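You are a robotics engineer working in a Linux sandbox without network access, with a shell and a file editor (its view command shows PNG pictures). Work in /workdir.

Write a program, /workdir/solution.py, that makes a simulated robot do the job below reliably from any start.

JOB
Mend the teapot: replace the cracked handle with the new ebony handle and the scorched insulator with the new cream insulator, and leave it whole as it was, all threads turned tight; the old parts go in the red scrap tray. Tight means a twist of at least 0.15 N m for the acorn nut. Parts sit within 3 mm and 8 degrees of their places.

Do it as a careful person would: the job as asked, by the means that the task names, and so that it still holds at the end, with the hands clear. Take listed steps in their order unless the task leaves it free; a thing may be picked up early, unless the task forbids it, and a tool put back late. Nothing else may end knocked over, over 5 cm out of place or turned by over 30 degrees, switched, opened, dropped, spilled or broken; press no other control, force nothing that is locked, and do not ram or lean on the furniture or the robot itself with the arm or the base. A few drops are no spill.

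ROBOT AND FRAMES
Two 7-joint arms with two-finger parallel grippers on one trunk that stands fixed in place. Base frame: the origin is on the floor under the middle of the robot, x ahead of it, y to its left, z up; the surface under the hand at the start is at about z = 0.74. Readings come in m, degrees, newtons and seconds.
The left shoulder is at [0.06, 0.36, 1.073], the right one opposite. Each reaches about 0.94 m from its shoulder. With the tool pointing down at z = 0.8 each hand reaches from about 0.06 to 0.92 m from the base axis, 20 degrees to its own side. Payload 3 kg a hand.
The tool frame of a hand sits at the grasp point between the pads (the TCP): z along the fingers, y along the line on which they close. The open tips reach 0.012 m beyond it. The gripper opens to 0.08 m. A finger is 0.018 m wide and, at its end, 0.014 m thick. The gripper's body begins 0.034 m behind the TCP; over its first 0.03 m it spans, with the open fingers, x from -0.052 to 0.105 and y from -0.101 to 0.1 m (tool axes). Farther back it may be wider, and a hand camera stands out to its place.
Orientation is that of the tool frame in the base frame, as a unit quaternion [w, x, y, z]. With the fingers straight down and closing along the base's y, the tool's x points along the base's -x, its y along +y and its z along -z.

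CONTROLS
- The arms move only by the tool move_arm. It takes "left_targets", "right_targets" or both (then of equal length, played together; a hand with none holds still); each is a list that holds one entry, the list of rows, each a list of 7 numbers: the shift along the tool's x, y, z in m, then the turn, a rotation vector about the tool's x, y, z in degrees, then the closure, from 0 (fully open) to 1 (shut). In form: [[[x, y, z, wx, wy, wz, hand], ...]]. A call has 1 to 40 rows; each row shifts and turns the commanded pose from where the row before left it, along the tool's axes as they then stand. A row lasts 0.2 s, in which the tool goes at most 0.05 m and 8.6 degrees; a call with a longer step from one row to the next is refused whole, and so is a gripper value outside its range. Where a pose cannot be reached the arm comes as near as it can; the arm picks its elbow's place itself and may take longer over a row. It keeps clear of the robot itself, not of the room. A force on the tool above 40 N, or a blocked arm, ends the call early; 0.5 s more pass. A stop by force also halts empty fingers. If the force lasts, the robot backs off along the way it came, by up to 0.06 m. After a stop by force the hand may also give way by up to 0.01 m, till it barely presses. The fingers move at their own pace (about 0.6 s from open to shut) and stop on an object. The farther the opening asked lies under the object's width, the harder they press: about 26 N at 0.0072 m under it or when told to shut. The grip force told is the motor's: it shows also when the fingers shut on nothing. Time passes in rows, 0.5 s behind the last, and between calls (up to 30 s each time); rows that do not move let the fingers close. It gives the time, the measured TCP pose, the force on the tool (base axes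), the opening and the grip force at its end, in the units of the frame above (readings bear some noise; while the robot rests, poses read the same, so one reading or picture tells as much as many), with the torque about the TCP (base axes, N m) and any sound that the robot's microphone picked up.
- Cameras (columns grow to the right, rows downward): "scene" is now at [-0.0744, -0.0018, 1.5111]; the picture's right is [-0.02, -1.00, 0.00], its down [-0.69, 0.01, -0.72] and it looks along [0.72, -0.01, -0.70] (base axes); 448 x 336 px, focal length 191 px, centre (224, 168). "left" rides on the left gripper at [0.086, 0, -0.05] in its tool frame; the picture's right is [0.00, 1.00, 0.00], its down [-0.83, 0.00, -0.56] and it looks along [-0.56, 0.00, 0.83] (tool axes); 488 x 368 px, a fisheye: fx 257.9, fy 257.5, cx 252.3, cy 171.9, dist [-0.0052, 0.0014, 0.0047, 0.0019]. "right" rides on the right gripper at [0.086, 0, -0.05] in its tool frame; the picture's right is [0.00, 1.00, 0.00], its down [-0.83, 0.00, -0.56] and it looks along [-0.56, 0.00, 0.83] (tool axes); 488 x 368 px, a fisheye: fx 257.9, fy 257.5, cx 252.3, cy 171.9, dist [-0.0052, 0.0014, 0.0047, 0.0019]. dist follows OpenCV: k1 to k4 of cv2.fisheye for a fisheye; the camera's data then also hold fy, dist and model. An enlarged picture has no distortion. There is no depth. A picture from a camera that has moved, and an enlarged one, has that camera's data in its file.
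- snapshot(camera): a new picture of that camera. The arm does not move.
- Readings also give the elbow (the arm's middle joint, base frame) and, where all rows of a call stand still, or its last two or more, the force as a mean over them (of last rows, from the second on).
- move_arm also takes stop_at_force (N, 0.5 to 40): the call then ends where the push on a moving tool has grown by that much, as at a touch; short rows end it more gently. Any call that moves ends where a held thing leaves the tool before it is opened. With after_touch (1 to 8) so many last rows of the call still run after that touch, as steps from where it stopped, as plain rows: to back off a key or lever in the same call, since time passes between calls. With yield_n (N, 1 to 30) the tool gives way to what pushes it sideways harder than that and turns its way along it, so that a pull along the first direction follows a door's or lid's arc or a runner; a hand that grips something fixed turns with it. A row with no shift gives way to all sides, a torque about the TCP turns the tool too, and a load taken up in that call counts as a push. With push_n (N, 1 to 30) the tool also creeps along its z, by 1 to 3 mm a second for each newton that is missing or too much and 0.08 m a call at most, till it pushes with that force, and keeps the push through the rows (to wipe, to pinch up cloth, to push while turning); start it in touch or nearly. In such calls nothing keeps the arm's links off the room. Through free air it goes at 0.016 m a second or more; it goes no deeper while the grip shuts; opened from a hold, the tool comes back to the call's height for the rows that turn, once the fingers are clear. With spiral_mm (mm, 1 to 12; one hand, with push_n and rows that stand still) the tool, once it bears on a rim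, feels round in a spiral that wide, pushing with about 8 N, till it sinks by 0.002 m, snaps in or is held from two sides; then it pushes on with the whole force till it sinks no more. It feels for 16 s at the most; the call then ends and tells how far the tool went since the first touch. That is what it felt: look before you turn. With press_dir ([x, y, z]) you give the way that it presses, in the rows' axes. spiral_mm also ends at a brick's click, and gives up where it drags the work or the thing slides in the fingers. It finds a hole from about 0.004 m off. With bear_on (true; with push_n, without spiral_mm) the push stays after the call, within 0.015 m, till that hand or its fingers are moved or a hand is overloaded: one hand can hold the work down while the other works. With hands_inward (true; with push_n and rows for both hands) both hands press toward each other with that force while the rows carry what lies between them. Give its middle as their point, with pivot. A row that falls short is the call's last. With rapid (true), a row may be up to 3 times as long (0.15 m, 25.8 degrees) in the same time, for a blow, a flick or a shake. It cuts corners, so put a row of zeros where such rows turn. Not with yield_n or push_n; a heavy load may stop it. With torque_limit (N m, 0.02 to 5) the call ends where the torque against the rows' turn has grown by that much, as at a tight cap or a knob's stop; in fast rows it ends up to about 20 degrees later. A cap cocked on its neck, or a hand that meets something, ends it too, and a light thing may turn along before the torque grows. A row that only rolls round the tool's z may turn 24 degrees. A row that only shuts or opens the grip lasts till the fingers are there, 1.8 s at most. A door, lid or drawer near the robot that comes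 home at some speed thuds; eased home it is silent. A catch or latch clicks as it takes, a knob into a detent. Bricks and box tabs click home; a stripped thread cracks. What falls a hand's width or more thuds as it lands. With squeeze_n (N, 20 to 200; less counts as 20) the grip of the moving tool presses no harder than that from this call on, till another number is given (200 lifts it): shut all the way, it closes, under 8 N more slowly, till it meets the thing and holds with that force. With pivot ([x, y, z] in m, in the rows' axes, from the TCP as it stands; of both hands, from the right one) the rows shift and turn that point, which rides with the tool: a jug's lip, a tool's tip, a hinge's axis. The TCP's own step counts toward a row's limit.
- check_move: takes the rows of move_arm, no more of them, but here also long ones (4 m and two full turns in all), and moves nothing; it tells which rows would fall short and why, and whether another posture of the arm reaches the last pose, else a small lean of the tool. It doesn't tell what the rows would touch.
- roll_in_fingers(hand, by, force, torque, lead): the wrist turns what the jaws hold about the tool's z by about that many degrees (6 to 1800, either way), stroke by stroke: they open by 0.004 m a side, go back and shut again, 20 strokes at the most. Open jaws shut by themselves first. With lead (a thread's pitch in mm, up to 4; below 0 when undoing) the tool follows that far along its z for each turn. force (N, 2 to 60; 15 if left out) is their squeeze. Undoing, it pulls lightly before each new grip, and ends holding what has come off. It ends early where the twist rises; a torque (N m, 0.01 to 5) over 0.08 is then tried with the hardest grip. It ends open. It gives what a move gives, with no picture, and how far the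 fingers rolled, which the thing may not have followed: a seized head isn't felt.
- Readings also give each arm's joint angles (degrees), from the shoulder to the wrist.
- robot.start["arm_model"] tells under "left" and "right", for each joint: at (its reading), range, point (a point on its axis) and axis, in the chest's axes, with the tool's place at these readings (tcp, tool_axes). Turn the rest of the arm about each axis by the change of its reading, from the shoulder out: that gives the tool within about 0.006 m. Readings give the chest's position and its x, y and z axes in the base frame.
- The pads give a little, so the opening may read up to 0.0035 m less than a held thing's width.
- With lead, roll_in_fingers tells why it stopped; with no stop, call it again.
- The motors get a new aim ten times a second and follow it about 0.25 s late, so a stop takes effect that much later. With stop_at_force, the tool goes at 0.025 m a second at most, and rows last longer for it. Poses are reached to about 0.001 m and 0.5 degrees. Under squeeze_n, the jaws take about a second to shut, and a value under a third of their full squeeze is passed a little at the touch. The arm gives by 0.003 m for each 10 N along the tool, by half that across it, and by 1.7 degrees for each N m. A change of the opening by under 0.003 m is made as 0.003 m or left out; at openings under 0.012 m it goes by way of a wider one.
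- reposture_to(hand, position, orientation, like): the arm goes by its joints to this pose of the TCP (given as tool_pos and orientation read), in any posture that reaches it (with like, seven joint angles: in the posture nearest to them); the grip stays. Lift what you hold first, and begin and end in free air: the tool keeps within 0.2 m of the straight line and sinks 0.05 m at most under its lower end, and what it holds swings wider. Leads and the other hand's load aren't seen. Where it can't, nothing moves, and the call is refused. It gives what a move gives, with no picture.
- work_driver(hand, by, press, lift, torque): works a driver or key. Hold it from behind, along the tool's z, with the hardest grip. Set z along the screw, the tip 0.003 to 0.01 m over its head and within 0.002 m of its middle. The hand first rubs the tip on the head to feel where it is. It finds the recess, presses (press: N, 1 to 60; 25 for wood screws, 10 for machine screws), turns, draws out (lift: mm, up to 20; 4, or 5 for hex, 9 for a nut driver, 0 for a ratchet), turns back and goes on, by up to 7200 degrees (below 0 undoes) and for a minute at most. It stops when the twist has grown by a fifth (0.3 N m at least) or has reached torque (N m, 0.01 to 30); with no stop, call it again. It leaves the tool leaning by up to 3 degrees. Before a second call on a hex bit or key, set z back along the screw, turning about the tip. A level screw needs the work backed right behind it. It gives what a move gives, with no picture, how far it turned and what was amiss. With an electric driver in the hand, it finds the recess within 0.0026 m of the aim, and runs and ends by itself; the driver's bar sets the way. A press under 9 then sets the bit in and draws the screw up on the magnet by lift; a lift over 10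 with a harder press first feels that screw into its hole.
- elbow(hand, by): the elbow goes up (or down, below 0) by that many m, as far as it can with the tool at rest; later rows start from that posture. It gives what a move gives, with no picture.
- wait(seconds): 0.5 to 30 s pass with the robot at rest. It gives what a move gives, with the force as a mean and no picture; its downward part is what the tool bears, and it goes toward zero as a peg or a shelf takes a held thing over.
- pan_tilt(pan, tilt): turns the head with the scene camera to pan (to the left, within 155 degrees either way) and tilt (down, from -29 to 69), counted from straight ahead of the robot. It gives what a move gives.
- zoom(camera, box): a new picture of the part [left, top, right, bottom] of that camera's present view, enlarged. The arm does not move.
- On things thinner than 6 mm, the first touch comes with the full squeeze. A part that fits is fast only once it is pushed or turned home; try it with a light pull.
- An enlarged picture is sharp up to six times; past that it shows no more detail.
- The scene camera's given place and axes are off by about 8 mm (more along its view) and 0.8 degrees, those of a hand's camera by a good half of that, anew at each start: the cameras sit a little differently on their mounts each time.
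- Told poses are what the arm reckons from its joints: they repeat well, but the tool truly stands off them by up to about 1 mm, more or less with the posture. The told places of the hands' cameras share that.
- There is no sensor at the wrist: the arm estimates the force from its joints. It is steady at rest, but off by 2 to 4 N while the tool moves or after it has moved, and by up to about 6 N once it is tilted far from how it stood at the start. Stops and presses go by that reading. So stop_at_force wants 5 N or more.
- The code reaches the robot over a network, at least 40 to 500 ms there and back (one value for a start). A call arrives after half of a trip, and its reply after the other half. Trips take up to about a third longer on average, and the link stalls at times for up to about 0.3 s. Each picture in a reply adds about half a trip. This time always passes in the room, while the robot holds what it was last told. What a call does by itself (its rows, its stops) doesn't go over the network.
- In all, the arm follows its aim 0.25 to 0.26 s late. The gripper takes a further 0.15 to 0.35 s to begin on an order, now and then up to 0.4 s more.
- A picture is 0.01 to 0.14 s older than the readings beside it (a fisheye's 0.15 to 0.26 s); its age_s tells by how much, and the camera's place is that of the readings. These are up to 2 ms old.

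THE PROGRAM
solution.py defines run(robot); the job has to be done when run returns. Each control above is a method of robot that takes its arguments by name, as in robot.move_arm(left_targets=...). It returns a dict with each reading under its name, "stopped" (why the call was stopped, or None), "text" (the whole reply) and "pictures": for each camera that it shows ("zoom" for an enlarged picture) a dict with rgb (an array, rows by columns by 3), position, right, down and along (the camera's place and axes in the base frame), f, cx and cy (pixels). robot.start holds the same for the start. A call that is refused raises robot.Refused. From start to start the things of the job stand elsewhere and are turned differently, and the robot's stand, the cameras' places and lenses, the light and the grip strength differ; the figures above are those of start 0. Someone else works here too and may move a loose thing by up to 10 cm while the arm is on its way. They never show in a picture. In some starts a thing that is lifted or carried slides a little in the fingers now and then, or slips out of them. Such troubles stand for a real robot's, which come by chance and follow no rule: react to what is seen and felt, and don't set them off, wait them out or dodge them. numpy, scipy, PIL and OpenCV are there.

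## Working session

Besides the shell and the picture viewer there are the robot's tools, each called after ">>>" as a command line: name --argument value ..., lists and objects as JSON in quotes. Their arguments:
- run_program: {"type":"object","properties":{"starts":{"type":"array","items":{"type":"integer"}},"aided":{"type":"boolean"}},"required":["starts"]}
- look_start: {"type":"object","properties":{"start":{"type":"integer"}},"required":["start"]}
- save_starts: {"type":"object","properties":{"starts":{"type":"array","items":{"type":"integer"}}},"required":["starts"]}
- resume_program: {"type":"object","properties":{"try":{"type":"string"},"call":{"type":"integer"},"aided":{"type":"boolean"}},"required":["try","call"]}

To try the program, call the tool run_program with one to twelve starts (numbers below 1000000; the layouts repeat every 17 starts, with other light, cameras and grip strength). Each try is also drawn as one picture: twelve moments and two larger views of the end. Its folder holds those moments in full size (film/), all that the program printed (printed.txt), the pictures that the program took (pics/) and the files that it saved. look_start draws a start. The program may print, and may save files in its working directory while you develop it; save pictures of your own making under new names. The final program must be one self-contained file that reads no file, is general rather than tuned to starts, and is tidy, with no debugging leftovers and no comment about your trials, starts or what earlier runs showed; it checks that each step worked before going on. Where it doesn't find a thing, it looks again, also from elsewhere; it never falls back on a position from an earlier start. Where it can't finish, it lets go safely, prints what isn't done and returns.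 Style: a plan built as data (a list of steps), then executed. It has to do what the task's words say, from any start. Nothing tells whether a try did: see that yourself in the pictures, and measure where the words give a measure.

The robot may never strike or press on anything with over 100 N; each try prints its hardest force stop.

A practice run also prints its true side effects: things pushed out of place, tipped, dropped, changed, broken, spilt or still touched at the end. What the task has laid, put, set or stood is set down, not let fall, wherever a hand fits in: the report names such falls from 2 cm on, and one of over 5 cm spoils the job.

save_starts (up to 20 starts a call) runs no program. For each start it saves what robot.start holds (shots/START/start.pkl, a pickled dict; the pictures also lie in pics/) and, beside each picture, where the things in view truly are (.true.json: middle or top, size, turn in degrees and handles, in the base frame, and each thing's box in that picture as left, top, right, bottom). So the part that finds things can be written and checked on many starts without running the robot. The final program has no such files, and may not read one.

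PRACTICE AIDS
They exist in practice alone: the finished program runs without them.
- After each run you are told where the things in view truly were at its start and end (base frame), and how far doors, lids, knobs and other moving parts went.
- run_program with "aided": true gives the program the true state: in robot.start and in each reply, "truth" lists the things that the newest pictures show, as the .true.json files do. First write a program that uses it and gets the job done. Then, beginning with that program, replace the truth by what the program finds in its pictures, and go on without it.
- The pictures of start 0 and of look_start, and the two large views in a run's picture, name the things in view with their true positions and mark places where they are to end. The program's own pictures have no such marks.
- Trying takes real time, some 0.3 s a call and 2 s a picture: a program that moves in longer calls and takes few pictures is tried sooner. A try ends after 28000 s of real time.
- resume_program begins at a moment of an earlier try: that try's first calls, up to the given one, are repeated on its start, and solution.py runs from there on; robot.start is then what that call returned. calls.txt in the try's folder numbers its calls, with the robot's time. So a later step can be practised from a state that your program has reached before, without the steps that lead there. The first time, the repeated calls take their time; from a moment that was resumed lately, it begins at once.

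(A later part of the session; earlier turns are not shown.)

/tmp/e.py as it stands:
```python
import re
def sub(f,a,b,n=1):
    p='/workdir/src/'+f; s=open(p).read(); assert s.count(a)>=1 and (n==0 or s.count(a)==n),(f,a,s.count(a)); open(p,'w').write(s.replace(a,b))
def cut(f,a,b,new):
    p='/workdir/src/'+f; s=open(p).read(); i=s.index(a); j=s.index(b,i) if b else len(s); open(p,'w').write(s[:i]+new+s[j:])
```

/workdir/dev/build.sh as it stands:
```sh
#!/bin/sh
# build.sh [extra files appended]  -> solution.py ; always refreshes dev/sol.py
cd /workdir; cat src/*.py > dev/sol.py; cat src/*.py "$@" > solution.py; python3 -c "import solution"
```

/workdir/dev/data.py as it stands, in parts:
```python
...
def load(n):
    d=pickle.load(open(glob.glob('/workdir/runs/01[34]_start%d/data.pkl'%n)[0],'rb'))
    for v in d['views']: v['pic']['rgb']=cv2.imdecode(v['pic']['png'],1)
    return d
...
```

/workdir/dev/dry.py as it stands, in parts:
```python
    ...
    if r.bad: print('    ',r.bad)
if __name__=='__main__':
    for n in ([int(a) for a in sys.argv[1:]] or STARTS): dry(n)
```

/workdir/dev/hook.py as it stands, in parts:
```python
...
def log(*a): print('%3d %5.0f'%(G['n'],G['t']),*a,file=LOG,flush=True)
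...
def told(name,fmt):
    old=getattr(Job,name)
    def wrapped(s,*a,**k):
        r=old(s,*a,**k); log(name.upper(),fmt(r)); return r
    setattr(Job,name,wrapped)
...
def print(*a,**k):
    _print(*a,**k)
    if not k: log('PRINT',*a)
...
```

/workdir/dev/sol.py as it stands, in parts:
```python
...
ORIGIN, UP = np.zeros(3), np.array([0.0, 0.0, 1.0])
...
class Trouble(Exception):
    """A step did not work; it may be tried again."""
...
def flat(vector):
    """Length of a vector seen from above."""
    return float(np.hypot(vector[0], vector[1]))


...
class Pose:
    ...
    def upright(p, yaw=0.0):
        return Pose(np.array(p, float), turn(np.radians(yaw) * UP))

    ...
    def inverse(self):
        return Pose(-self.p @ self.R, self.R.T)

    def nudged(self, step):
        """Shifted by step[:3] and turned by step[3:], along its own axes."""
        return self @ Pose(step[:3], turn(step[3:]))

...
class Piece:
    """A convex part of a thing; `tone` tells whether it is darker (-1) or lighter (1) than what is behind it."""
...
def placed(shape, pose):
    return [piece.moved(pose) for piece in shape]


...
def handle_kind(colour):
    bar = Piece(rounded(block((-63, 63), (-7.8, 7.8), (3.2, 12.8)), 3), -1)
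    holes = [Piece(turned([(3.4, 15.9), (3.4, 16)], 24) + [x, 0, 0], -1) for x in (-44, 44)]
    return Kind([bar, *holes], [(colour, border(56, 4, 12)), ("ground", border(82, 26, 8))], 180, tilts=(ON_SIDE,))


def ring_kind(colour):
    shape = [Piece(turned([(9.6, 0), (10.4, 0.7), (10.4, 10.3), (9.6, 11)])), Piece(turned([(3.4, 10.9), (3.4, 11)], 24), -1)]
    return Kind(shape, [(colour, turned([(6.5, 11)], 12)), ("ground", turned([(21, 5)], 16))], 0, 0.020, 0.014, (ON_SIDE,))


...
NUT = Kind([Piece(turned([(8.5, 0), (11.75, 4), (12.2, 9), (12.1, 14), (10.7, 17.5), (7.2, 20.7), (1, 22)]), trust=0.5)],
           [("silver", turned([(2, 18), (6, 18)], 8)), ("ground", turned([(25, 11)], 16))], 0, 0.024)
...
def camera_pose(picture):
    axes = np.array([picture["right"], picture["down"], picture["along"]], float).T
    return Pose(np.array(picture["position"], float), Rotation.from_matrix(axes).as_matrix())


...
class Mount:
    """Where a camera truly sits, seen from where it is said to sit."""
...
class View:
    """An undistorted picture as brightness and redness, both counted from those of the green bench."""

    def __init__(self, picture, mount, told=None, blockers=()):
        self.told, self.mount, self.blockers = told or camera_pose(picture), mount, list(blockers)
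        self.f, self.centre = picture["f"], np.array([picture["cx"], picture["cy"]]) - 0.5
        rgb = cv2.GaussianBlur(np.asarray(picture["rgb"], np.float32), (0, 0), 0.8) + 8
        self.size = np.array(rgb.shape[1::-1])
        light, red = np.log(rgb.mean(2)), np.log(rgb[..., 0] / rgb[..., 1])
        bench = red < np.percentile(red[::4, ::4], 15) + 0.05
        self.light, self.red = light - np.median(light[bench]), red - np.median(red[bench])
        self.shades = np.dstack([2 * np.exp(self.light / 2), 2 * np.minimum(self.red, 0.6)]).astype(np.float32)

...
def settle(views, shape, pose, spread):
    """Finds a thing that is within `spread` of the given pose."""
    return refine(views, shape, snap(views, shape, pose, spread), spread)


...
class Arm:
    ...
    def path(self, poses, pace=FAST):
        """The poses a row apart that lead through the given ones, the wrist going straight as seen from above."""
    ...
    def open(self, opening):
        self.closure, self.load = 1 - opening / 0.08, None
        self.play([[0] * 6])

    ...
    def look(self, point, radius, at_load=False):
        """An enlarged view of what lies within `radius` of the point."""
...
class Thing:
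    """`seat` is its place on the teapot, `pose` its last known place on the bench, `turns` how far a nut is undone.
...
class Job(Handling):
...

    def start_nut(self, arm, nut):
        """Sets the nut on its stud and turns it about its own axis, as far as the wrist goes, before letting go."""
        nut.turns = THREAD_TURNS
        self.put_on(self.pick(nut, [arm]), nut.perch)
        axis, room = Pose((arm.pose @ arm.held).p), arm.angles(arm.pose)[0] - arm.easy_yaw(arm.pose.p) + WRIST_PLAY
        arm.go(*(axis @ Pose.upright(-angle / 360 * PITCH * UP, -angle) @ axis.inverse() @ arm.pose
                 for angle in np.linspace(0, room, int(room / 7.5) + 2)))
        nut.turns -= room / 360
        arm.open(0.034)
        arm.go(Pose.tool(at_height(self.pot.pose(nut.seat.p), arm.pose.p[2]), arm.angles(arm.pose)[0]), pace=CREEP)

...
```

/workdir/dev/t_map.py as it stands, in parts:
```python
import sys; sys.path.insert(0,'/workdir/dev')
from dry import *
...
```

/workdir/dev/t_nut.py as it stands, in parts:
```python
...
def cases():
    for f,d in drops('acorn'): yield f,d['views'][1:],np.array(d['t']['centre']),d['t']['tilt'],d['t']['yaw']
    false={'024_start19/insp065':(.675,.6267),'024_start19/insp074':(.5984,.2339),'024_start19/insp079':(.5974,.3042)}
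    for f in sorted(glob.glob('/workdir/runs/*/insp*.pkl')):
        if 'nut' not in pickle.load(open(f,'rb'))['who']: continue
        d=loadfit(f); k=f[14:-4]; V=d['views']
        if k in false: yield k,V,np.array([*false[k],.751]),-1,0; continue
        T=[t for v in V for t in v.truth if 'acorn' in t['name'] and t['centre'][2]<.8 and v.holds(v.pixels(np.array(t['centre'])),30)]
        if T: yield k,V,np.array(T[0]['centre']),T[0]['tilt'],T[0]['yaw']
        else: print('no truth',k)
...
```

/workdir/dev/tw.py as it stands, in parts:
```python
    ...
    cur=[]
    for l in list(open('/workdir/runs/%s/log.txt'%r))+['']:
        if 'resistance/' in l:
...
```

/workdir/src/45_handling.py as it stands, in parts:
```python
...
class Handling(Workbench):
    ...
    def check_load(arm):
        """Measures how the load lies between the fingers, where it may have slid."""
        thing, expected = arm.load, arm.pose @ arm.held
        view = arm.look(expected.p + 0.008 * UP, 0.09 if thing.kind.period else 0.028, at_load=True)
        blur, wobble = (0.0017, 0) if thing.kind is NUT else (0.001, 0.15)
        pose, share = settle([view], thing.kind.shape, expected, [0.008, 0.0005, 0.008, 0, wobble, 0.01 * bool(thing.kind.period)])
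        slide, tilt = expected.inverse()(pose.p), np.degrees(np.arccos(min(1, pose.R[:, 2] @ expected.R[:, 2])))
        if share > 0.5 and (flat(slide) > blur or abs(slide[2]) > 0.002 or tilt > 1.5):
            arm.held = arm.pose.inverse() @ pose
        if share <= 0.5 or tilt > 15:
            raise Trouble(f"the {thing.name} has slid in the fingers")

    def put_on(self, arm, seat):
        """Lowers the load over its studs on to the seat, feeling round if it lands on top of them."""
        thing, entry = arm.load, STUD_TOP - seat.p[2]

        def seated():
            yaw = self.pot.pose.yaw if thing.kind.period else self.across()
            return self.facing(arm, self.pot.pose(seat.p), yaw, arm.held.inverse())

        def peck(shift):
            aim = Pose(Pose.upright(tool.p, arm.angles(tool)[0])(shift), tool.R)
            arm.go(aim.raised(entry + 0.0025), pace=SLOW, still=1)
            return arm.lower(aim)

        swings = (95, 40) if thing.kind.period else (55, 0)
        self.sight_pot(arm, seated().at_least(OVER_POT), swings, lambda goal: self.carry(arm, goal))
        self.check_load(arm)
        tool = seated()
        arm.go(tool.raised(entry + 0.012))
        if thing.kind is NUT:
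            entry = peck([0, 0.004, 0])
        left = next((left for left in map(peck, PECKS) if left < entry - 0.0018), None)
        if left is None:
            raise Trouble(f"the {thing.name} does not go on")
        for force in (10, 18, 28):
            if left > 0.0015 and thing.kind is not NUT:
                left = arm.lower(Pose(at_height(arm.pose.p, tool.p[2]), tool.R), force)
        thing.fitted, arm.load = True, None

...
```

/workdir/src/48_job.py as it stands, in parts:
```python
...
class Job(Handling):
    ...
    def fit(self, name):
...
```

```bash
cd /workdir; python3 - <<'E'
import cv2,numpy as np
I=[cv2.resize(cv2.imread(f'runs/035_start113/pics/{n}_zoom.png'),(200,200),interpolation=cv2.INTER_AREA) for n in (447,460,469,470,543,553,554,635)]
cv2.imwrite('/tmp/m.jpg',np.vstack([np.hstack(I[:4]),np.hstack(I[4:])]),[1,85])
E
sed -n 432,460p runs/035_start116/calls.txt | sed 's/ s move_arm//' | tr '\n' ';'; echo; sed -n 385,431p runs/035_start116/calls.txt | sed 's/ s move_arm//' | tr '\n' ';'
```

```text
432 763.4;433 764.8;434 765.8;435 767.4;436 768.4;437 769.9;438 770.9;439 772.3;440 773.3;441 774.9;442 775.9;443 777.5;444 778.5;445 780.0;446 781.0;447 782.7;448 785.3;449 786.9;450 788.5;451 789.3;452 792.5;453 793.2;454 794.6;455 795.8;456 797.2;457 798.4;458 806.9;459 808.6;460 808.7 s zoom;
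385 687.0;386 688.2;387 693.0;388 694.1;389 701.5;390 703.3;391 703.4 s zoom;392 706.6;393 706.7 s zoom;394 710.2;395 714.3;396 716.3;397 716.4 s zoom;398 717.9;399 722.1;400 722.2 s zoom;401 723.4;402 724.8;403 726.0;404 727.0;405 733.0;406 734.2;407 734.2 s zoom;408 736.9;409 737.0 s zoom;410 737.4 s zoom;411 738.2;412 739.2;413 740.5;414 741.5;415 742.9;416 743.9;417 745.3;418 746.3;419 747.7;420 748.7;421 750.2;422 751.2;423 752.7;424 753.7;425 755.2;426 756.2;427 757.7;428 758.6;429 760.0;430 761.0;431 762.5;
```

View /tmp/m.jpg

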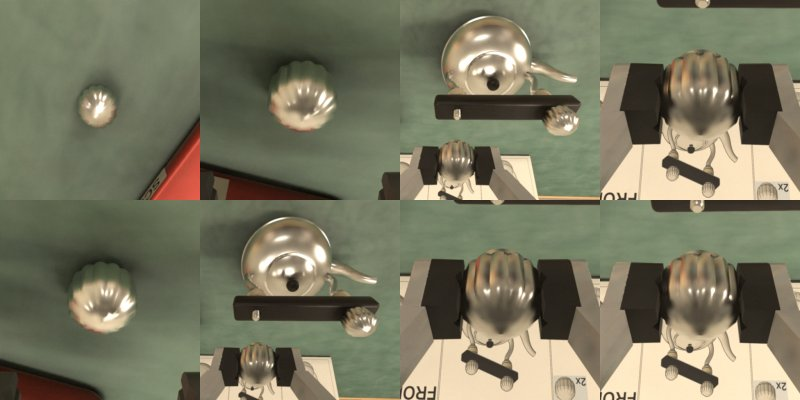

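```bash
cd /workdir; dev/build.sh; cat > dev/t_load.py <<'E'
import sys,glob,pickle,json; sys.path.insert(0,'/workdir/dev')
from sol import *
np.set_printoptions(suppress=True,precision=1)
def piece(t):
    p=Piece.__new__(Piece); p.points,p.faces,p.tone,p.trust=t; return p
def views(d): return [View(dict(v['pic'],rgb=cv2.imdecode(v['png'],1)),Mount(Pose(*v['err']),.001),Pose(*v['told']),[piece(b) for b in v['blockers']]) for v in d['views']]
def loads(pat):
    for run in sorted(glob.glob('/workdir/runs/'+pat)):
        if not glob.glob(run+'/log.txt'): continue
        L=open(run+'/log.txt').read().split('\n')
        for i,l in enumerate(L):
            if 'FIT check_load' in l:
                d=pickle.load(open(run+'/fit%03d.pkl'%int(l.split('[')[1].split(']')[0]),'rb'))
                if len(d['shape'])==1:
                    z=[]
                    for x in L[i+2:i+50]:
                        if 'lower/go' in x: z.append(float(x.split(']')[0].split()[-1]))
                        elif 'start_nut' in x or 'PRINT' in x: break
                    yield run[-12:].replace('start',''),d,z
if __name__=='__main__':
    for run,d,z in loads('03[16]*'):
        P=Pose(*d['prior']); print(run,P.inverse()(d['pose'][0])*1e3,'%.2f'%d['q'],np.array(z[1:])-z[0],end=' | ')
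    print()
    for s,pics in((113,(470,554,635)),(116,None)):
        run,d,z=list(loads('036_start%d'%s))[-1]; v=views(d)[0]; P=Pose(*d['prior'])
        if not pics:
            Z=[l.split()[0] for l in open(f'/workdir/runs/035_start{s}/calls.txt') if l.strip().endswith('zoom')]; pics=[int(sorted(glob.glob(f'/workdir/runs/035_start{s}/pics/*_zoom.json'))[Z.index('410')][-13:-10])]
        for n in pics:
            f=f'/workdir/runs/035_start{s}/pics/{n}_zoom'; j=json.load(open(f+'.json')); j['rgb']=cv2.imread(f+'.png')[...,::-1]
            w=View(j,v.mount,v.told,v.blockers); Q,q=settle([w],NUT.shape,P,[.008,.0005,.008,0,0,0]); print(s,n,P.inverse()(Q.p)*1e3,'%.2f'%q)
E
python3 dev/t_load.py
```

```text
/031_38 [ 0.7 -0.2 -0. ] 0.69 [-3.1] | /031_38 [0.5 0.2 0.2] 0.72 [-2.7] | /031_39 [ 1.3  0.2 -2.7] 0.80 [-3.2] | /031_39 [ 0.7 -0.4 -0.1] 0.79 [-3.4] | /031_40 [ 2.   0.4 -1.1] 0.91 [-3.] | /031_40 [ 0.1 -0.2  0.1] 0.85 [ 0.4 -2.8] | /031_45 [ 0.8 -0.  -0.5] 0.77 [-1.2 -3.2] | /031_45 [0.3 0.3 0.3] 0.85 [-1.7 -2.9] | /031_47 [ 0.2 -0.3  0.4] 0.87 [-2.9] | /031_47 [ 0.4 -0.1 -0.2] 0.63 [-3.1] | /031_48 [ 0.5 -0.2 -0.4] 0.89 [-2.8] | /031_48 [ 0.5 -0.1  0.4] 0.77 [-3.3] | /031_49 [ 0.8  0.  -0.2] 0.82 [-3.] | /031_49 [-0.4 -0.1 -0.1] 0.82 [-2.8] | 036_106 [ 0.6 -0.1 -0.1] 0.76 [-3.1] | 036_106 [ 0.6  0.3 -0.1] 0.69 [-0.3 -3.2] | 036_111 [ 0.6 -0.2 -7.4] 0.77 [-3.2] | 036_111 [ 0.6 -0.3 -0.1] 0.92 [-3.1] | 036_113 [ 0.6 -0.   0.1] 0.86 [-3.1] | 036_113 [ 0.2 -0.   0.2] 0.73 [-3.4] | 036_115 [-1.3  0.3  1. ] 0.55 [-3.3] | 036_115 [ 0.7  0.1 -0. ] 0.82 [-0.9 -0.6 -1.  -2.5] | 036_116 [ 0.2 -0.1  0.3] 0.81 [-3.] | 036_116 [ 0.4 -0.3  0.3] 0.88 [-3.1] | 
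113 470 [-7.5 -0.2  5.1] 0.50
113 554 [-2.4 -0.2  1.8] 0.54
113 635 [-7.3 -0.2  5.3] 0.49
116 460 [ 1.  -0.3  0.9] 0.81
```

```bash
cd /workdir
python3 - <<'E'
import sys; sys.path.insert(0,'/workdir/dev')
from t_load import *
for f in sorted(glob.glob('/workdir/runs/0[23]*/log.txt')):
    for l in open(f):
        if 'FIT check_load' in l:
            d=pickle.load(open(f[:-8]+'/fit%03d.pkl'%int(l.split('[')[1].split(']')[0]),'rb')); P=Pose(*d['prior']); s=P.inverse()(d['pose'][0])*1e3
            if np.linalg.norm(s)>1.6: print(f[14:-8],len(d['shape']),s,'%.2f'%d['q'],'tilt %.0f'%np.degrees(np.arccos(min(1,P.R[:,2]@d['pose'][1][:,2]))))
E
cat > solution.py <<'E'
def run(robot):
    s=robot.start; print(s["right_tool_pos"],s["right_ft_force"],s["right_opening"],(s["stopped"] or "")[:30])
    for t in robot.snapshot(camera="right")["truth"]:
        if any(k in t["name"] for k in ("acorn","cream")): print(t["name"],t["centre"],t["tilt"])
E
```

```text
023_start33 2 [ 1.6 -0.1 -0.7] 0.84 tilt 0
023_start33 1 [ 2.   0.1 -0.5] 0.90 tilt 1
023_start33 1 [ 1.7  0.  -0.9] 0.80 tilt 2
023_start7 3 [ 0.7  0.1 -3.5] 1.00 tilt 0
023_start7 1 [ 3.   0.1 -2.3] 0.78 tilt 1
023_start7 1 [ 2.   0.1 -1.7] 0.75 tilt 4
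023_start7 1 [2.9 0.2 0.2] 0.62 tilt 9
026_start19 2 [-3.5  0.1  3.5] 0.95 tilt 0
026_start19 1 [-1.8  0.   2.6] 0.83 tilt 0
031_start39 1 [ 1.3  0.2 -2.7] 0.80 tilt 0
031_start40 1 [ 2.   0.4 -1.1] 0.91 tilt 0
036_start111 1 [ 0.6 -0.2 -7.4] 0.77 tilt 0
036_start115 3 [-0.9  0.5  2.8] 0.62 tilt 3
036_start115 1 [-1.3  0.3  1. ] 0.55 tilt 0
```

>>> resume_program --try "035_start116" --call 413 --aided true

```text
start 116: the program ran to its end; ended at 741 s after 1 calls; force stops 0; side effects: pot nut1 is still touched; picture: runs/037_start116/film.png
truly, at the start (base frame, m): silver teapot middle [0.626, 0.176, 0.822], turned -87.0 degrees; cream insulator middle [0.463, 0.368, 0.745], turned 50.0 degrees; cream insulator middle [0.629, 0.107, 0.873], turned -87.0 degrees; ebony handle middle [0.64, 0.308, 0.748], turned 177.0 degrees; acorn nut middle [0.625, 0.195, 0.906], turned -87.0 degrees; acorn nut middle [0.629, 0.107, 0.906], turned -87.0 degrees; cracked handle middle [0.627, 0.151, 0.887], turned -87.0 degrees; scorched insulator middle [0.625, 0.195, 0.873], turned -87.0 degrees; pot scrap top [0.6, -0.14, 0.744], turned -93.0 degrees; red scrap tray middle [0.6, -0.14, 0.752], turned -93.0 degrees; teapot leaflet middle [0.851, 0.167, 0.873], turned -92.0 degrees
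truly, at the end (base frame, m): silver teapot middle [0.585, 0.142, 0.822], turned -88.0 degrees; cream insulator middle [0.584, 0.161, 0.873], turned 51.0 degrees; cream insulator middle [0.588, 0.073, 0.873], turned -88.0 degrees; ebony handle middle [0.587, 0.118, 0.887], turned 92.0 degrees; acorn nut middle [0.584, 0.161, 0.906], turned -159.0 degrees; acorn nut middle [0.597, 0.079, 0.913], turned -103.0 degrees; cracked handle middle [0.614, -0.141, 0.752], turned -93.0 degrees; scorched insulator middle [0.573, -0.169, 0.749], turned -91.0 degrees; pot scrap top [0.6, -0.14, 0.744], turned -93.0 degrees; red scrap tray middle [0.6, -0.14, 0.752], turned -93.0 degrees; teapot leaflet middle [0.851, 0.167, 0.873], turned -92.0 degrees; drip pan middle [0.435, 0.72, 0.745], turned -90.0 degrees; candle cup middle [0.525, 0.73, 0.758], turned -90.0 degrees; drip pan middle [0.435, 0.81, 0.745], turned -90.0 degrees; gilt nozzle middle [0.61, 0.73, 0.751], turned -90.0 degrees; candle cup middle [0.525, 0.805, 0.758], turned -90.0 degrees
[0.5955, 0.0792, 0.9152] [1.1, 0.8, 1.6] 0.0232 stopped in row 3 (right hand):
cream insulator [0.584, 0.161, 0.873] 0
cream insulator [0.588, 0.073, 0.873] 0
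acorn nut [0.584, 0.161, 0.906] 0
acorn nut [0.597, 0.079, 0.913] 23
```

```bash
cd /workdir; dev/build.sh; cat > dev/t_load2.py <<'E'
from t_load import *
C=[(run,views(d)[0],Pose(*d['prior'])) for run,d,z in loads('0[23][136]*')]
for s,pics in((113,(470,554,635)),(116,(460,))):
    run,d,z=list(loads('036_start%d'%s))[-1]; v=views(d)[0]
    for n in pics:
        f=f'/workdir/runs/035_start{s}/pics/{n}_zoom'; j=json.load(open(f+'.json')); j['rgb']=cv2.imread(f+'.png')[...,::-1]
        C.append((f'*{s}/{n}',View(j,v.mount,v.told,v.blockers),Pose(*d['prior'])))
rng=np.random.default_rng(1); print(len(C))
for run,v,P in C:
    R=[]
    for k in range(6):
        P2=P.nudged(np.r_[rng.normal(size=3)*[4e-4,1e-4,4e-4],0,0,0]); r=[]
        for sx in (.0015,.006):
            Q,q=settle([v],NUT.shape,P2,[sx,.0005,.008,0,0,0]); r+=[*(P.inverse()(Q.p)*1e3)[::2],q*10]
        R.append(r)
    R=np.array(R)
    if np.abs(R[:,[0,1,3,4]]).max()>1.8 or R[:,2].min()<6: print(run,'narrow',R[:,:3].min(0),R[:,:3].max(0),'wide',R[:,3:].min(0),R[:,3:].max(0))
E
cd dev; python3 t_load2.py | sed 's/  */ /g'
```

```text
38
/023_33 narrow [ 1.7 -0.5 9. ] [ 1.8 -0.4 9.1] wide [ 1.8 -0.4 9. ] [ 1.8 -0.4 9.2]
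s/023_7 narrow [ 0.9 -2.2 5. ] [ 2.9 -0.3 7.9] wide [ 3.1 -2.3 7.7] [ 3.1 -2.3 7.8]
s/023_7 narrow [ 2.3 -1.7 7.5] [ 2.5 -1.5 7.7] wide [ 2.6 -1.7 7.7] [ 2.6 -1.7 7.7]
/026_19 narrow [ 1. -0.3 5.7] [ 1.1 -0.3 6. ] wide [ 1.1 -0.3 5.7] [ 1.1 -0.3 5.9]
/026_19 narrow [-1.9 2.5 8. ] [-1.7 2.6 8.4] wide [-1.8 2.6 8.2] [-1.8 2.6 8.4]
/031_39 narrow [ 1.2 -2.7 8. ] [ 1.3 -2.6 8.5] wide [ 1.3 -2.7 7.8] [ 1.3 -2.6 8.2]
/031_40 narrow [ 1.9 -1.1 9.1] [ 2. -1.1 9.1] wide [ 2. -1.1 9.1] [ 2. -1.1 9.1]
036_111 narrow [ 0.5 -7.5 7.4] [ 0.8 -7.4 7.8] wide [ 0.6 -7.5 7.7] [ 0.6 -7.4 7.8]
036_115 narrow [ 0.3 -0.1 8.7] [ 0.3 -0.1 8.8] wide [-2.7 -0.1 4.4] [0.2 1.7 8.4]
*113/470 narrow [-0.9 -0.9 5.9] [-0.8 -0.8 6.3] wide [-7.6 3.4 4.7] [-5.5 5.2 5.1]
*113/554 narrow [-2.2 0.2 3.5] [-0.5 1.7 5.7] wide [-4.6 1.6 5. ] [-2.1 3.8 5.2]
*113/635 narrow [-0.7 -0.6 5.8] [-0.6 -0.5 5.8] wide [-7.3 3.5 4.7] [-5.3 5.4 5.3]
```

```bash
cd /workdir
PYTHONPATH=dev python3 - <<'E'
from e import *
cut('45_handling.py','        """Measures how the load lies','    def put_on','''        """Measures how the load lies between the fingers; the farther it seems to have slid sideways, the more proof is asked."""
        thing, expected = arm.load, arm.pose @ arm.held
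        view = arm.look(expected.p + 0.008 * UP, 0.09 if thing.kind.period else 0.028, at_load=True)
        blur, wobble = (0.0017, 0) if thing.kind is NUT else (0.001, 0.15)
        fits = [settle([view], thing.kind.shape, expected, [sideways, 0.0005, 0.008, 0, wobble, 0.01 * bool(thing.kind.period)])
                for sideways in (0.0005, 0.002, 0.008)]
        pose, proof = max(((pose, share - 30 * flat(pose.p - expected.p)) for pose, share in fits), key=lambda fit: fit[1])
        slide, tilt = expected.inverse()(pose.p), np.degrees(np.arccos(min(1, pose.R[:, 2] @ expected.R[:, 2])))
        if proof > 0.55 and (flat(slide) > blur or abs(slide[2]) > 0.002 or tilt > 1.5):
            arm.held = arm.pose.inverse() @ pose
        if proof < 0.38 or tilt > 15:
            raise Trouble(f"the {thing.name} has slid in the fingers")

''')
E
dev/build.sh
cat > dev/t_load3.py <<'E'
from t_load import *
from types import SimpleNamespace as NS
C=[]
for f in sorted(glob.glob('/workdir/runs/0[23]*/log.txt')):
    for l in open(f):
        if 'FIT check_load' in l:
            d=pickle.load(open(f[:-8]+'/fit%03d.pkl'%int(l.split('[')[1].split(']')[0]),'rb')); C.append((f[14:-8],views(d)[0],Pose(*d['prior']),len(d['shape'])))
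for s,pics in((113,(470,554,635)),(116,(460,))):
    run,d,z=list(loads('036_start%d'%s))[-1]; v=views(d)[0]
    for n in pics:
        f=f'/workdir/runs/035_start{s}/pics/{n}_zoom'; j=json.load(open(f+'.json')); j['rgb']=cv2.imread(f+'.png')[...,::-1]
        C.append((f'*{s}/{n}',View(j,v.mount,v.told,v.blockers),Pose(*d['prior']),1))
rng=np.random.default_rng(1); print(len(C)); K={1:NUT,2:ring_kind('cream'),3:handle_kind('black')}
for run,v,P,k in C:
    R=[]
    for _ in range(5):
        P2=P.nudged(np.r_[rng.normal(size=3)*[3e-4,1e-4,3e-4],0,0,0]); a=NS(load=Thing('x',K[k]),pose=Pose(ORIGIN),held=P2,look=lambda *a,**k:v)
        try: Job.check_load(a); s=(P.inverse()(a.held.p)*1e3)[::2]; R.append('.' if a.held is P2 or np.abs(s).max()<1.3 else '%.1f,%.1f'%tuple(s))
        except Trouble: R.append('T')
    if set(R)!={'.'} or run[0]=='*': print(run,k,*R)
E
cd dev; python3 t_load3.py; cd ..; timeout 300 python3 dev/dry.py 9 2>&1 | tail -3
```

```text
72
023_start33 1 . 1.8,-0.5 1.8,-0.4 1.8,-0.4 1.8,-0.4
023_start7 3 0.7,-3.5 0.7,-3.5 0.7,-3.5 0.7,-3.5 0.6,-3.4
023_start7 1 2.9,-2.1 3.0,-2.2 3.0,-2.2 3.0,-2.2 3.0,-2.2
023_start7 1 2.6,-1.7 2.6,-1.7 2.6,-1.7 2.5,-1.6 2.6,-1.7
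026_start19 2 -3.5,3.5 -3.5,3.6 -3.3,3.5 -3.5,3.5 -3.5,3.6
026_start19 1 -1.8,2.6 -1.8,2.6 -1.8,2.6 -1.8,2.6 -1.8,2.6
031_start39 1 0.8,-2.3 1.3,-2.6 . 0.7,-2.3 .
031_start40 1 1.9,-1.1 2.0,-1.1 2.0,-1.1 . .
036_start111 1 0.6,-7.4 0.7,-7.5 0.4,-7.3 0.4,-7.3 0.4,-7.3
*113/470 1 . . . . .
*113/554 1 . . . . .
*113/635 1 . . . . .
*116/460 1 . . . . .
9 home 608,65/130 W564,43/90(2s) F640,229 F520,-150 Gl2 Gl3 Gl3 Gr3 back 0 t800
     {(13, 'travel/cross_to', 'clear'): (2, [564.0, 88.0, 930.0])}
```

```bash
cd /workdir/dev; cat > t_116.py <<'E'
from t_load import *
run,d,z=list(loads('036_start116'))[-1]; v=views(d)[0]; P=Pose(*d['prior'])
L=open('/workdir/runs/036_start116/log.txt').read().split('\n'); i=max(k for k,l in enumerate(L) if 'FIT check_load' in l)
l=[x for x in L[:i] if 'FIT sight_pot' in x][-1]; e=pickle.load(open('/workdir/runs/036_start116/fit%03d.pkl'%int(l.split(']')[0].split()[-1]),'rb')); V=views(e); S=[piece(t) for t in e['shape']]
Z=[l.split()[0] for l in open('/workdir/runs/035_start116/calls.txt') if l.strip().endswith('zoom')]; F=sorted(glob.glob('/workdir/runs/035_start116/pics/*_zoom.json'))
def pic(c):
    f=F[Z.index(str(c))]; j=json.load(open(f)); j['rgb']=cv2.imread(f[:-4]+'png')[...,::-1]; return j
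W=[]
for c,u in zip((407,409),V):
    j=pic(c); T=camera_pose(j); W.append(View(j,u.mount,T,placed(u.blockers,T@u.told.inverse()))); print(c,T.p*1e3,u.told.p*1e3)
print('other run stud',Pose(*e['pose'])([-.044,0,0])*1e3)
rng=np.random.default_rng(0)
for k in range(4):
    Q,q=settle(W,S,Pose.upright(np.array([.587,.118,.74])+rng.normal(size=3)*[.004,.004,0],92),[.014,.014,.001,0,0,.12]); print(Q([-.044,0,0])*1e3,'%.1f %.2f'%(Q.yaw,q))
j=pic(410); T=camera_pose(j); w=View(j,v.mount,v.told,v.blockers); print(j['cx'],j['cy'],j['f'],v.centre,v.f)
print([ '%.0f'%(P.inverse()(settle([w],NUT.shape,P.nudged(np.r_[rng.normal(size=3)*[8e-4,1e-4,8e-4],0,0,0]),[.008,.0005,.008,0,0,0])[0].p)[0]*1e3) for k in range(20)])
cv2.imwrite('/tmp/m.jpg',np.hstack([cv2.resize(pic(c)['rgb'][...,::-1],(200,200),interpolation=cv2.INTER_AREA) for c in (400,407,409,410)]),[1,85])
E
python3 t_116.py
```

```text
407 [541.6  -0.  998.4] [558.7 -10.  999.2]
409 [502.1  68.7 998.1] [509.8  53.  998.6]
other run stud [594.4  69.7 740. ]
[588.4  73.3 739.9] 92.7 0.68
[588.2  73.1 740. ] 92.6 0.68
[588.3  73.2 739.9] 92.6 0.69
[588.4  73.3 739.9] 92.6 0.68
217.9 -116.9 707.8 [ 217.2 -110.7] 717.2
['1', '1', '-6', '-6', '1', '1', '1', '-6', '-6', '-6', '-6', '-6', '-6', '-6', '1', '1', '-6', '-6', '-6', '1']
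```

```bash
cd /workdir/dev; sed -e 's/^for run,v,P,k in C:/for run,v,P,k in C[-4:]:/; s/range(5)/range(20)/; s/\[3e-4,1e-4,3e-4\]/[8e-4,1e-4,8e-4]/' t_load3.py > t_load4.py; python3 t_load4.py; cd ..; dev/build.sh; cp -r src /tmp/src_v7; cp solution.py /tmp/solution_v7.py; grep -c -E 'hook|ghost|truth' solution.py
```

```text
72
*113/470 1 . . . . . . . . . . . . . . . . . . . .
*113/554 1 . . . . . . . . . . . . . . . . . . . .
*113/635 1 . . . . . . . . . . . . . . . . . . . .
*116/460 1 . . . . . . . . . . . . . . . . . . . .
0
```

>>> run_program --starts '[120,121,122,123,124,128,130,133,134,135]'

```text
start 120: the program ran to its end; ended at 974 s after 540 calls; force stops 0; side effects: none; picture: runs/038_start120/film.png
truly, at the start (base frame, m): silver teapot middle [0.726, -0.056, 0.822], turned -95.0 degrees; cream insulator middle [0.517, 0.112, 0.745], turned 123.0 degrees; cream insulator middle [0.72, -0.125, 0.873], turned -95.0 degrees; ebony handle middle [0.615, 0.273, 0.748], turned 34.0 degrees; acorn nut middle [0.728, -0.037, 0.906], turned -95.0 degrees; acorn nut middle [0.72, -0.125, 0.906], turned -95.0 degrees; cracked handle middle [0.724, -0.081, 0.887], turned -95.0 degrees; scorched insulator middle [0.728, -0.037, 0.873], turned -95.0 degrees; pot scrap top [0.7, -0.29, 0.744], turned -93.0 degrees; teapot leaflet middle [0.951, 0.115, 0.873], turned -86.0 degrees; red scrap tray middle [0.7, -0.29, 0.752], turned -93.0 degrees
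truly, at the end (base frame, m): silver teapot middle [0.726, -0.056, 0.822], turned -94.0 degrees; cream insulator middle [0.727, -0.037, 0.873], turned 146.0 degrees; cream insulator middle [0.721, -0.125, 0.873], turned -94.0 degrees; ebony handle middle [0.724, -0.082, 0.887], turned -95.0 degrees; acorn nut middle [0.728, -0.038, 0.906], turned -176.0 degrees; acorn nut middle [0.721, -0.125, 0.906], turned -5.0 degrees; cracked handle middle [0.714, -0.291, 0.752], turned -93.0 degrees; scorched insulator middle [0.673, -0.319, 0.749], turned -93.0 degrees; pot scrap top [0.7, -0.29, 0.744], turned -93.0 degrees; drip pan middle [0.535, 0.57, 0.745], turned -90.0 degrees; drip pan middle [0.535, 0.66, 0.745], turned -90.0 degrees; candle cup middle [0.625, 0.58, 0.758], turned -90.0 degrees; candle cup middle [0.625, 0.655, 0.758], turned -90.0 degrees
fit the ebony handle: the left fingers shut on 0 mm, not on 22 mm
The left nut holds against 0.38 N m.
The right nut holds against 0.33 N m.
The teapot is mended.

start 121: the program ran to its end; ended at 690 s after 377 calls; force stops 7, the hardest at 85 N; side effects: pot nut0 is still touched; picture: runs/038_start121/film.png
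truly, at the start (base frame, m): silver teapot middle [0.71, 0.094, 0.822], turned -101.0 degrees; cream insulator middle [0.79, -0.059, 0.745], turned -45.0 degrees; cream insulator middle [0.696, 0.026, 0.873], turned -101.0 degrees; ebony handle middle [0.726, 0.339, 0.748], turned 100.0 degrees; acorn nut middle [0.714, 0.112, 0.906], turned -101.0 degrees; acorn nut middle [0.696, 0.026, 0.906], turned -101.0 degrees; cracked handle middle [0.705, 0.069, 0.887], turned -101.0 degrees; scorched insulator middle [0.714, 0.112, 0.873], turned -101.0 degrees; pot scrap top [0.75, -0.24, 0.744], turned -93.0 degrees
truly, at the end (base frame, m): silver teapot middle [0.743, 0.294, 0.822], turned -90.0 degrees; cream insulator middle [0.743, 0.312, 0.873], turned -67.0 degrees; cream insulator middle [0.744, 0.225, 0.873], turned -92.0 degrees; ebony handle middle [0.744, 0.267, 0.887], turned 90.0 degrees; acorn nut middle [0.408, 0.58, 1.125], turned 72.0 degrees; acorn nut middle [0.679, -0.068, 0.751], turned 44.0 degrees; cracked handle middle [0.766, -0.242, 0.752], turned -93.0 degrees; scorched insulator middle [0.724, -0.27, 0.749], turned -93.0 degrees; pot scrap top [0.75, -0.24, 0.744], turned -93.0 degrees; drip pan middle [0.585, 0.62, 0.745], turned -90.0 degrees; drip pan middle [0.585, 0.71, 0.745], turned -90.0 degrees
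turn the left nut on tight: the left nut does not go on
turn the left nut on tight: the left arm was stopped: stopped in row 19 (left hand): the force on the tool passed its limit at 48 N (the readings are from after the stop); the commanded pose is now the measured one
turn the left nut on tight: the left arm was stopped: stopped in row 7 (left hand): the force on the tool passed its limit at 85 N (the readings are from after the stop); the commanded pose is now the measured one
turn the left nut on tight: the left arm was stopped: stopped in row 8 (left hand): the force on the tool passed its limit at 58 N (the readings are from after the stop); the commanded pose is now the measured one
turn the left nut on tight: the left arm was stopped: stopped in row 8 (left hand): the force on the tool passed its limit at 55 N (the readings are from after the stop); the commanded pose is now the measured one
turn the left nut on tight: the left arm was stopped: stopped in row 8 (left hand): the force on the tool passed its limit at 54 N (the readings are from after the stop); the commanded pose is now the measured one
turn the left nut on tight: the left arm was stopped: stopped in row 8 (left hand): the force on the tool passed its limit at 45 N (the readings are from after the stop); the commanded pose is now the measured one
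Not done: turn the left nut on tight; turn the right nut on tight; stand the teapot back in its place; see that the old parts still lie in the tray; clear the hands

start 122: the program ran to its end; ended at 1076 s after 507 calls; force stops 0; side effects: none; picture: runs/038_start122/film.png
truly, at the start (base frame, m): silver teapot middle [0.533, 0.243, 0.822], turned -115.0 degrees; cream insulator middle [0.678, 0.219, 0.745], turned -81.0 degrees; cream insulator middle [0.504, 0.18, 0.873], turned -115.0 degrees; ebony handle middle [0.56, 0.417, 0.748], turned 163.0 degrees; acorn nut middle [0.541, 0.26, 0.906], turned -115.0 degrees; acorn nut middle [0.504, 0.18, 0.906], turned -115.0 degrees; cracked handle middle [0.522, 0.22, 0.887], turned -115.0 degrees; pot scrap top [0.65, -0.14, 0.744], turned -93.0 degrees; red scrap tray middle [0.65, -0.14, 0.752], turned -93.0 degrees
truly, at the end (base frame, m): silver teapot middle [0.534, 0.243, 0.822], turned -115.0 degrees; cream insulator middle [0.505, 0.18, 0.873], turned -113.0 degrees; ebony handle middle [0.523, 0.22, 0.887], turned 65.0 degrees; acorn nut middle [0.542, 0.26, 0.906], turned 148.0 degrees; acorn nut middle [0.504, 0.18, 0.906], turned 157.0 degrees; cracked handle middle [0.666, -0.141, 0.752], turned -93.0 degrees; scorched insulator middle [0.623, -0.169, 0.749], turned 87.0 degrees; pot scrap top [0.65, -0.14, 0.744], turned -93.0 degrees; drip pan middle [0.485, 0.72, 0.745], turned -90.0 degrees; candle cup middle [0.575, 0.73, 0.758], turned -90.0 degrees; drip pan middle [0.485, 0.81, 0.745], turned -90.0 degrees
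The left nut holds against 0.36 N m.
The right nut holds against 0.36 N m.
The teapot is mended.

start 123: the program ran to its end; ended at 2030 s after 1187 calls; force stops 0; side effects: none; picture: runs/038_start123/film.png
truly, at the start (base frame, m): silver teapot middle [0.731, 0.005, 0.822], turned -143.0 degrees; cream insulator middle [0.883, 0.093, 0.745], turned 171.0 degrees; cream insulator middle [0.676, -0.037, 0.873], turned -143.0 degrees; ebony handle middle [0.727, 0.354, 0.748], turned 108.0 degrees; acorn nut middle [0.746, 0.016, 0.906], turned -143.0 degrees; acorn nut middle [0.676, -0.037, 0.906], turned -143.0 degrees; cracked handle middle [0.711, -0.011, 0.887], turned -143.0 degrees; scorched insulator middle [0.746, 0.016, 0.873], turned -143.0 degrees; pot scrap top [0.8, -0.24, 0.744], turned -93.0 degrees
truly, at the end (base frame, m): silver teapot middle [0.661, -0.028, 0.822], turned -91.0 degrees; cream insulator middle [0.662, -0.009, 0.873], turned 48.0 degrees; cream insulator middle [0.66, -0.098, 0.873], turned -92.0 degrees; ebony handle middle [0.661, -0.053, 0.887], turned 89.0 degrees; acorn nut middle [0.661, -0.009, 0.906], turned -151.0 degrees; acorn nut middle [0.717, -0.362, 0.751], turned -15.0 degrees; cracked handle middle [0.818, -0.242, 0.752], turned -93.0 degrees; scorched insulator middle [0.773, -0.27, 0.749], turned -71.0 degrees; pot scrap top [0.801, -0.24, 0.744], turned -92.0 degrees; drip pan middle [0.635, 0.62, 0.745], turned -90.0 degrees
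The left nut holds against 0.17 N m.
turn the right nut on tight: the right nut has left the fingers
turn the right nut on tight: the right nut is not to be seen
turn the right nut on tight: the right nut is not to be seen
turn the right nut on tight: the right nut is not to be seen
turn the right nut on tight: the right nut is not to be seen
turn the right nut on tight: the right nut is not to be seen
turn the right nut on tight: the right nut is not to be seen
Not done: turn the right nut on tight; stand the teapot back in its place; see that the old parts still lie in the tray; clear the hands

start 124: the program ran to its end; ended at 1029 s after 563 calls; force stops 0; side effects: none; picture: runs/038_start124/film.png
truly, at the start (base frame, m): silver teapot middle [0.718, 0.114, 0.822], turned -113.0 degrees; cream insulator middle [0.56, 0.162, 0.745], turned 17.0 degrees; cream insulator middle [0.691, 0.05, 0.873], turned -113.0 degrees; ebony handle middle [0.494, 0.363, 0.748], turned -150.0 degrees; acorn nut middle [0.725, 0.131, 0.906], turned -113.0 degrees; acorn nut middle [0.691, 0.05, 0.906], turned -113.0 degrees; cracked handle middle [0.708, 0.09, 0.887], turned -113.0 degrees; scorched insulator middle [0.725, 0.131, 0.873], turned -113.0 degrees; pot scrap top [0.65, -0.14, 0.744], turned -93.0 degrees; red scrap tray middle [0.65, -0.14, 0.752], turned -93.0 degrees
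truly, at the end (base frame, m): silver teapot middle [0.718, 0.113, 0.822], turned -113.0 degrees; cream insulator middle [0.725, 0.13, 0.873], turned 16.0 degrees; cream insulator middle [0.691, 0.05, 0.873], turned -113.0 degrees; ebony handle middle [0.709, 0.09, 0.887], turned 67.0 degrees; acorn nut middle [0.726, 0.13, 0.906], turned 161.0 degrees; acorn nut middle [0.691, 0.049, 0.906], turned -21.0 degrees; cracked handle middle [0.663, -0.139, 0.752], turned -93.0 degrees; scorched insulator middle [0.621, -0.167, 0.749], turned -73.0 degrees; pot scrap top [0.65, -0.14, 0.744], turned -93.0 degrees; drip pan middle [0.485, 0.72, 0.745], turned -90.0 degrees; candle cup middle [0.575, 0.73, 0.758], turned -90.0 degrees; drip pan middle [0.485, 0.81, 0.745], turned -90.0 degrees
The left nut holds against 0.36 N m.
turn the right nut on tight: the right nut has left the fingers
The right nut holds against 0.48 N m.
The teapot is mended.

start 128: the program ran to its end; ended at 969 s after 524 calls; force stops 0; side effects: none; picture: runs/038_start128/film.png
truly, at the start (base frame, m): silver teapot middle [0.592, 0.084, 0.822], turned -50.0 degrees; cream insulator middle [0.442, 0.134, 0.745], turned -105.0 degrees; cream insulator middle [0.637, 0.032, 0.873], turned -50.0 degrees; ebony handle middle [0.581, 0.299, 0.748], turned 8.0 degrees; acorn nut middle [0.58, 0.099, 0.906], turned -50.0 degrees; acorn nut middle [0.637, 0.032, 0.906], turned -50.0 degrees; cracked handle middle [0.608, 0.065, 0.887], turned -50.0 degrees; scorched insulator middle [0.58, 0.099, 0.873], turned -50.0 degrees; pot scrap top [0.65, -0.19, 0.744], turned -93.0 degrees; red scrap tray middle [0.65, -0.19, 0.752], turned -93.0 degrees
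truly, at the end (base frame, m): silver teapot middle [0.59, 0.084, 0.822], turned -51.0 degrees; cream insulator middle [0.577, 0.099, 0.873], turned -53.0 degrees; cream insulator middle [0.633, 0.03, 0.873], turned -52.0 degrees; ebony handle middle [0.606, 0.063, 0.887], turned -50.0 degrees; acorn nut middle [0.578, 0.098, 0.906], turned -132.0 degrees; acorn nut middle [0.634, 0.03, 0.906], turned 21.0 degrees; cracked handle middle [0.666, -0.192, 0.752], turned -93.0 degrees; scorched insulator middle [0.623, -0.219, 0.749], turned -92.0 degrees; pot scrap top [0.65, -0.19, 0.744], turned -93.0 degrees; drip pan middle [0.485, 0.67, 0.745], turned -90.0 degrees; candle cup middle [0.575, 0.68, 0.758], turned -90.0 degrees; drip pan middle [0.485, 0.76, 0.745], turned -90.0 degrees; candle cup middle [0.575, 0.755, 0.758], turned -90.0 degrees
fit the new insulator: the new insulator is no longer where it was seen
The left nut holds against 0.44 N m.
The right nut holds against 0.44 N m.
The teapot is mended.

start 130: the program ran to its end; ended at 901 s after 511 calls; force stops 0; side effects: none; picture: runs/038_start130/film.png
truly, at the start (base frame, m): silver teapot middle [0.619, 0.042, 0.822], turned -140.0 degrees; cream insulator middle [0.702, 0.304, 0.745], turned -20.0 degrees; cream insulator middle [0.566, -0.003, 0.873], turned -140.0 degrees; ebony handle middle [0.771, 0.22, 0.748], turned 87.0 degrees; acorn nut middle [0.634, 0.053, 0.906], turned -140.0 degrees; acorn nut middle [0.566, -0.003, 0.906], turned -140.0 degrees; cracked handle middle [0.6, 0.025, 0.887], turned -140.0 degrees; scorched insulator middle [0.634, 0.053, 0.873], turned -140.0 degrees; pot scrap top [0.7, -0.24, 0.744], turned -93.0 degrees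; red scrap tray middle [0.7, -0.24, 0.752], turned -93.0 degrees
truly, at the end (base frame, m): silver teapot middle [0.618, 0.043, 0.822], turned -140.0 degrees; cream insulator middle [0.633, 0.055, 0.873], turned -65.0 degrees; cream insulator middle [0.566, -0.001, 0.873], turned -141.0 degrees; ebony handle middle [0.599, 0.026, 0.887], turned 39.0 degrees; acorn nut middle [0.633, 0.055, 0.906], turned -180.0 degrees; acorn nut middle [0.565, -0.001, 0.906], turned -66.0 degrees; cracked handle middle [0.716, -0.243, 0.752], turned -93.0 degrees; scorched insulator middle [0.674, -0.271, 0.749], turned -92.0 degrees; pot scrap top [0.7, -0.24, 0.744], turned -93.0 degrees; drip pan middle [0.535, 0.62, 0.745], turned -90.0 degrees; drip pan middle [0.535, 0.71, 0.745], turned -90.0 degrees; candle cup middle [0.625, 0.63, 0.758], turned -90.0 degrees; candle cup middle [0.625, 0.705, 0.758], turned -90.0 degrees
The left nut holds against 0.33 N m.
The right nut holds against 0.34 N m.
The teapot is mended.

start 133: the program ran to its end; ended at 910 s after 516 calls; force stops 0; side effects: none; picture: runs/038_start133/film.png
truly, at the start (base frame, m): silver teapot middle [0.626, 0.176, 0.822], turned -87.0 degrees; cream insulator middle [0.463, 0.368, 0.745], turned 50.0 degrees; cream insulator middle [0.629, 0.107, 0.873], turned -87.0 degrees; ebony handle middle [0.64, 0.308, 0.748], turned 177.0 degrees; acorn nut middle [0.625, 0.195, 0.906], turned -87.0 degrees; acorn nut middle [0.629, 0.107, 0.906], turned -87.0 degrees; cracked handle middle [0.627, 0.151, 0.887], turned -87.0 degrees; scorched insulator middle [0.625, 0.195, 0.873], turned -87.0 degrees; pot scrap top [0.6, -0.14, 0.744], turned -93.0 degrees; red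 scrap tray middle [0.6, -0.14, 0.752], turned -93.0 degrees
truly, at the end (base frame, m): silver teapot middle [0.626, 0.176, 0.822], turned -88.0 degrees; cream insulator middle [0.625, 0.195, 0.873], turned 53.0 degrees; cream insulator middle [0.629, 0.107, 0.873], turned -87.0 degrees; ebony handle middle [0.627, 0.152, 0.887], turned 93.0 degrees; acorn nut middle [0.625, 0.195, 0.906], turned -164.0 degrees; acorn nut middle [0.628, 0.107, 0.906], turned -47.0 degrees; cracked handle middle [0.612, -0.138, 0.752], turned -93.0 degrees; scorched insulator middle [0.569, -0.169, 0.749], turned -92.0 degrees; pot scrap top [0.6, -0.14, 0.744], turned -93.0 degrees; drip pan middle [0.435, 0.72, 0.745], turned -90.0 degrees; candle cup middle [0.525, 0.73, 0.758], turned -90.0 degrees; drip pan middle [0.435, 0.81, 0.745], turned -90.0 degrees; gilt nozzle middle [0.61, 0.73, 0.751], turned -90.0 degrees; candle cup middle [0.525, 0.805, 0.758], turned -90.0 degrees
The left nut holds against 0.31 N m.
The right nut holds against 0.39 N m.
The teapot is mended.

start 134: the program ran to its end; ended at 897 s after 520 calls; force stops 0; side effects: none; picture: runs/038_start134/film.png
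truly, at the start (base frame, m): silver teapot middle [0.705, 0.151, 0.822], turned -121.0 degrees; cream insulator middle [0.81, -0.028, 0.745], turned -143.0 degrees; cream insulator middle [0.67, 0.092, 0.873], turned -121.0 degrees; ebony handle middle [0.854, 0.374, 0.748], turned 177.0 degrees; acorn nut middle [0.715, 0.167, 0.906], turned -121.0 degrees; acorn nut middle [0.67, 0.092, 0.906], turned -121.0 degrees; cracked handle middle [0.692, 0.13, 0.887], turned -121.0 degrees; scorched insulator middle [0.715, 0.167, 0.873], turned -121.0 degrees; pot scrap top [0.8, -0.24, 0.744], turned -93.0 degrees; red scrap tray middle [0.8, -0.24, 0.752], turned -93.0 degrees
truly, at the end (base frame, m): silver teapot middle [0.705, 0.153, 0.822], turned -121.0 degrees; cream insulator middle [0.669, 0.094, 0.873], turned -122.0 degrees; ebony handle middle [0.692, 0.131, 0.887], turned 59.0 degrees; acorn nut middle [0.715, 0.169, 0.906], turned -163.0 degrees; acorn nut middle [0.669, 0.094, 0.906], turned 91.0 degrees; cracked handle middle [0.818, -0.242, 0.752], turned -93.0 degrees; scorched insulator middle [0.772, -0.268, 0.749], turned -93.0 degrees; pot scrap top [0.8, -0.24, 0.744], turned -93.0 degrees; drip pan middle [0.635, 0.62, 0.745], turned -90.0 degrees
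The left nut holds against 0.37 N m.
The right nut holds against 0.18 N m.
The teapot is mended.

start 135: the program ran to its end; ended at 1001 s after 525 calls; force stops 0; side effects: none; picture: runs/038_start135/film.png
truly, at the start (base frame, m): silver teapot middle [0.679, 0.247, 0.822], turned -45.0 degrees; cream insulator middle [0.585, 0.017, 0.745], turned -91.0 degrees; cream insulator middle [0.729, 0.198, 0.873], turned -45.0 degrees; ebony handle middle [0.916, 0.439, 0.748], turned 33.0 degrees; acorn nut middle [0.666, 0.26, 0.906], turned -45.0 degrees; acorn nut middle [0.729, 0.198, 0.906], turned -45.0 degrees; cracked handle middle [0.697, 0.229, 0.887], turned -45.0 degrees; scorched insulator middle [0.666, 0.26, 0.873], turned -45.0 degrees; pot scrap top [0.7, -0.14, 0.744], turned -93.0 degrees
truly, at the end (base frame, m): silver teapot middle [0.678, 0.245, 0.822], turned -45.0 degrees; cream insulator middle [0.665, 0.259, 0.873], turned 38.0 degrees; cream insulator middle [0.727, 0.197, 0.873], turned -46.0 degrees; ebony handle middle [0.696, 0.227, 0.887], turned -45.0 degrees; acorn nut middle [0.665, 0.258, 0.906], turned -150.0 degrees; acorn nut middle [0.727, 0.196, 0.906], turned -179.0 degrees; cracked handle middle [0.715, -0.141, 0.752], turned -93.0 degrees; scorched insulator middle [0.673, -0.169, 0.749], turned 88.0 degrees; pot scrap top [0.7, -0.14, 0.744], turned -93.0 degrees; drip pan middle [0.535, 0.72, 0.745], turned -90.0 degrees; candle cup middle [0.625, 0.73, 0.758], turned -90.0 degrees
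The left nut holds against 0.39 N m.
The right nut holds against 0.18 N m.
The teapot is mended.
```

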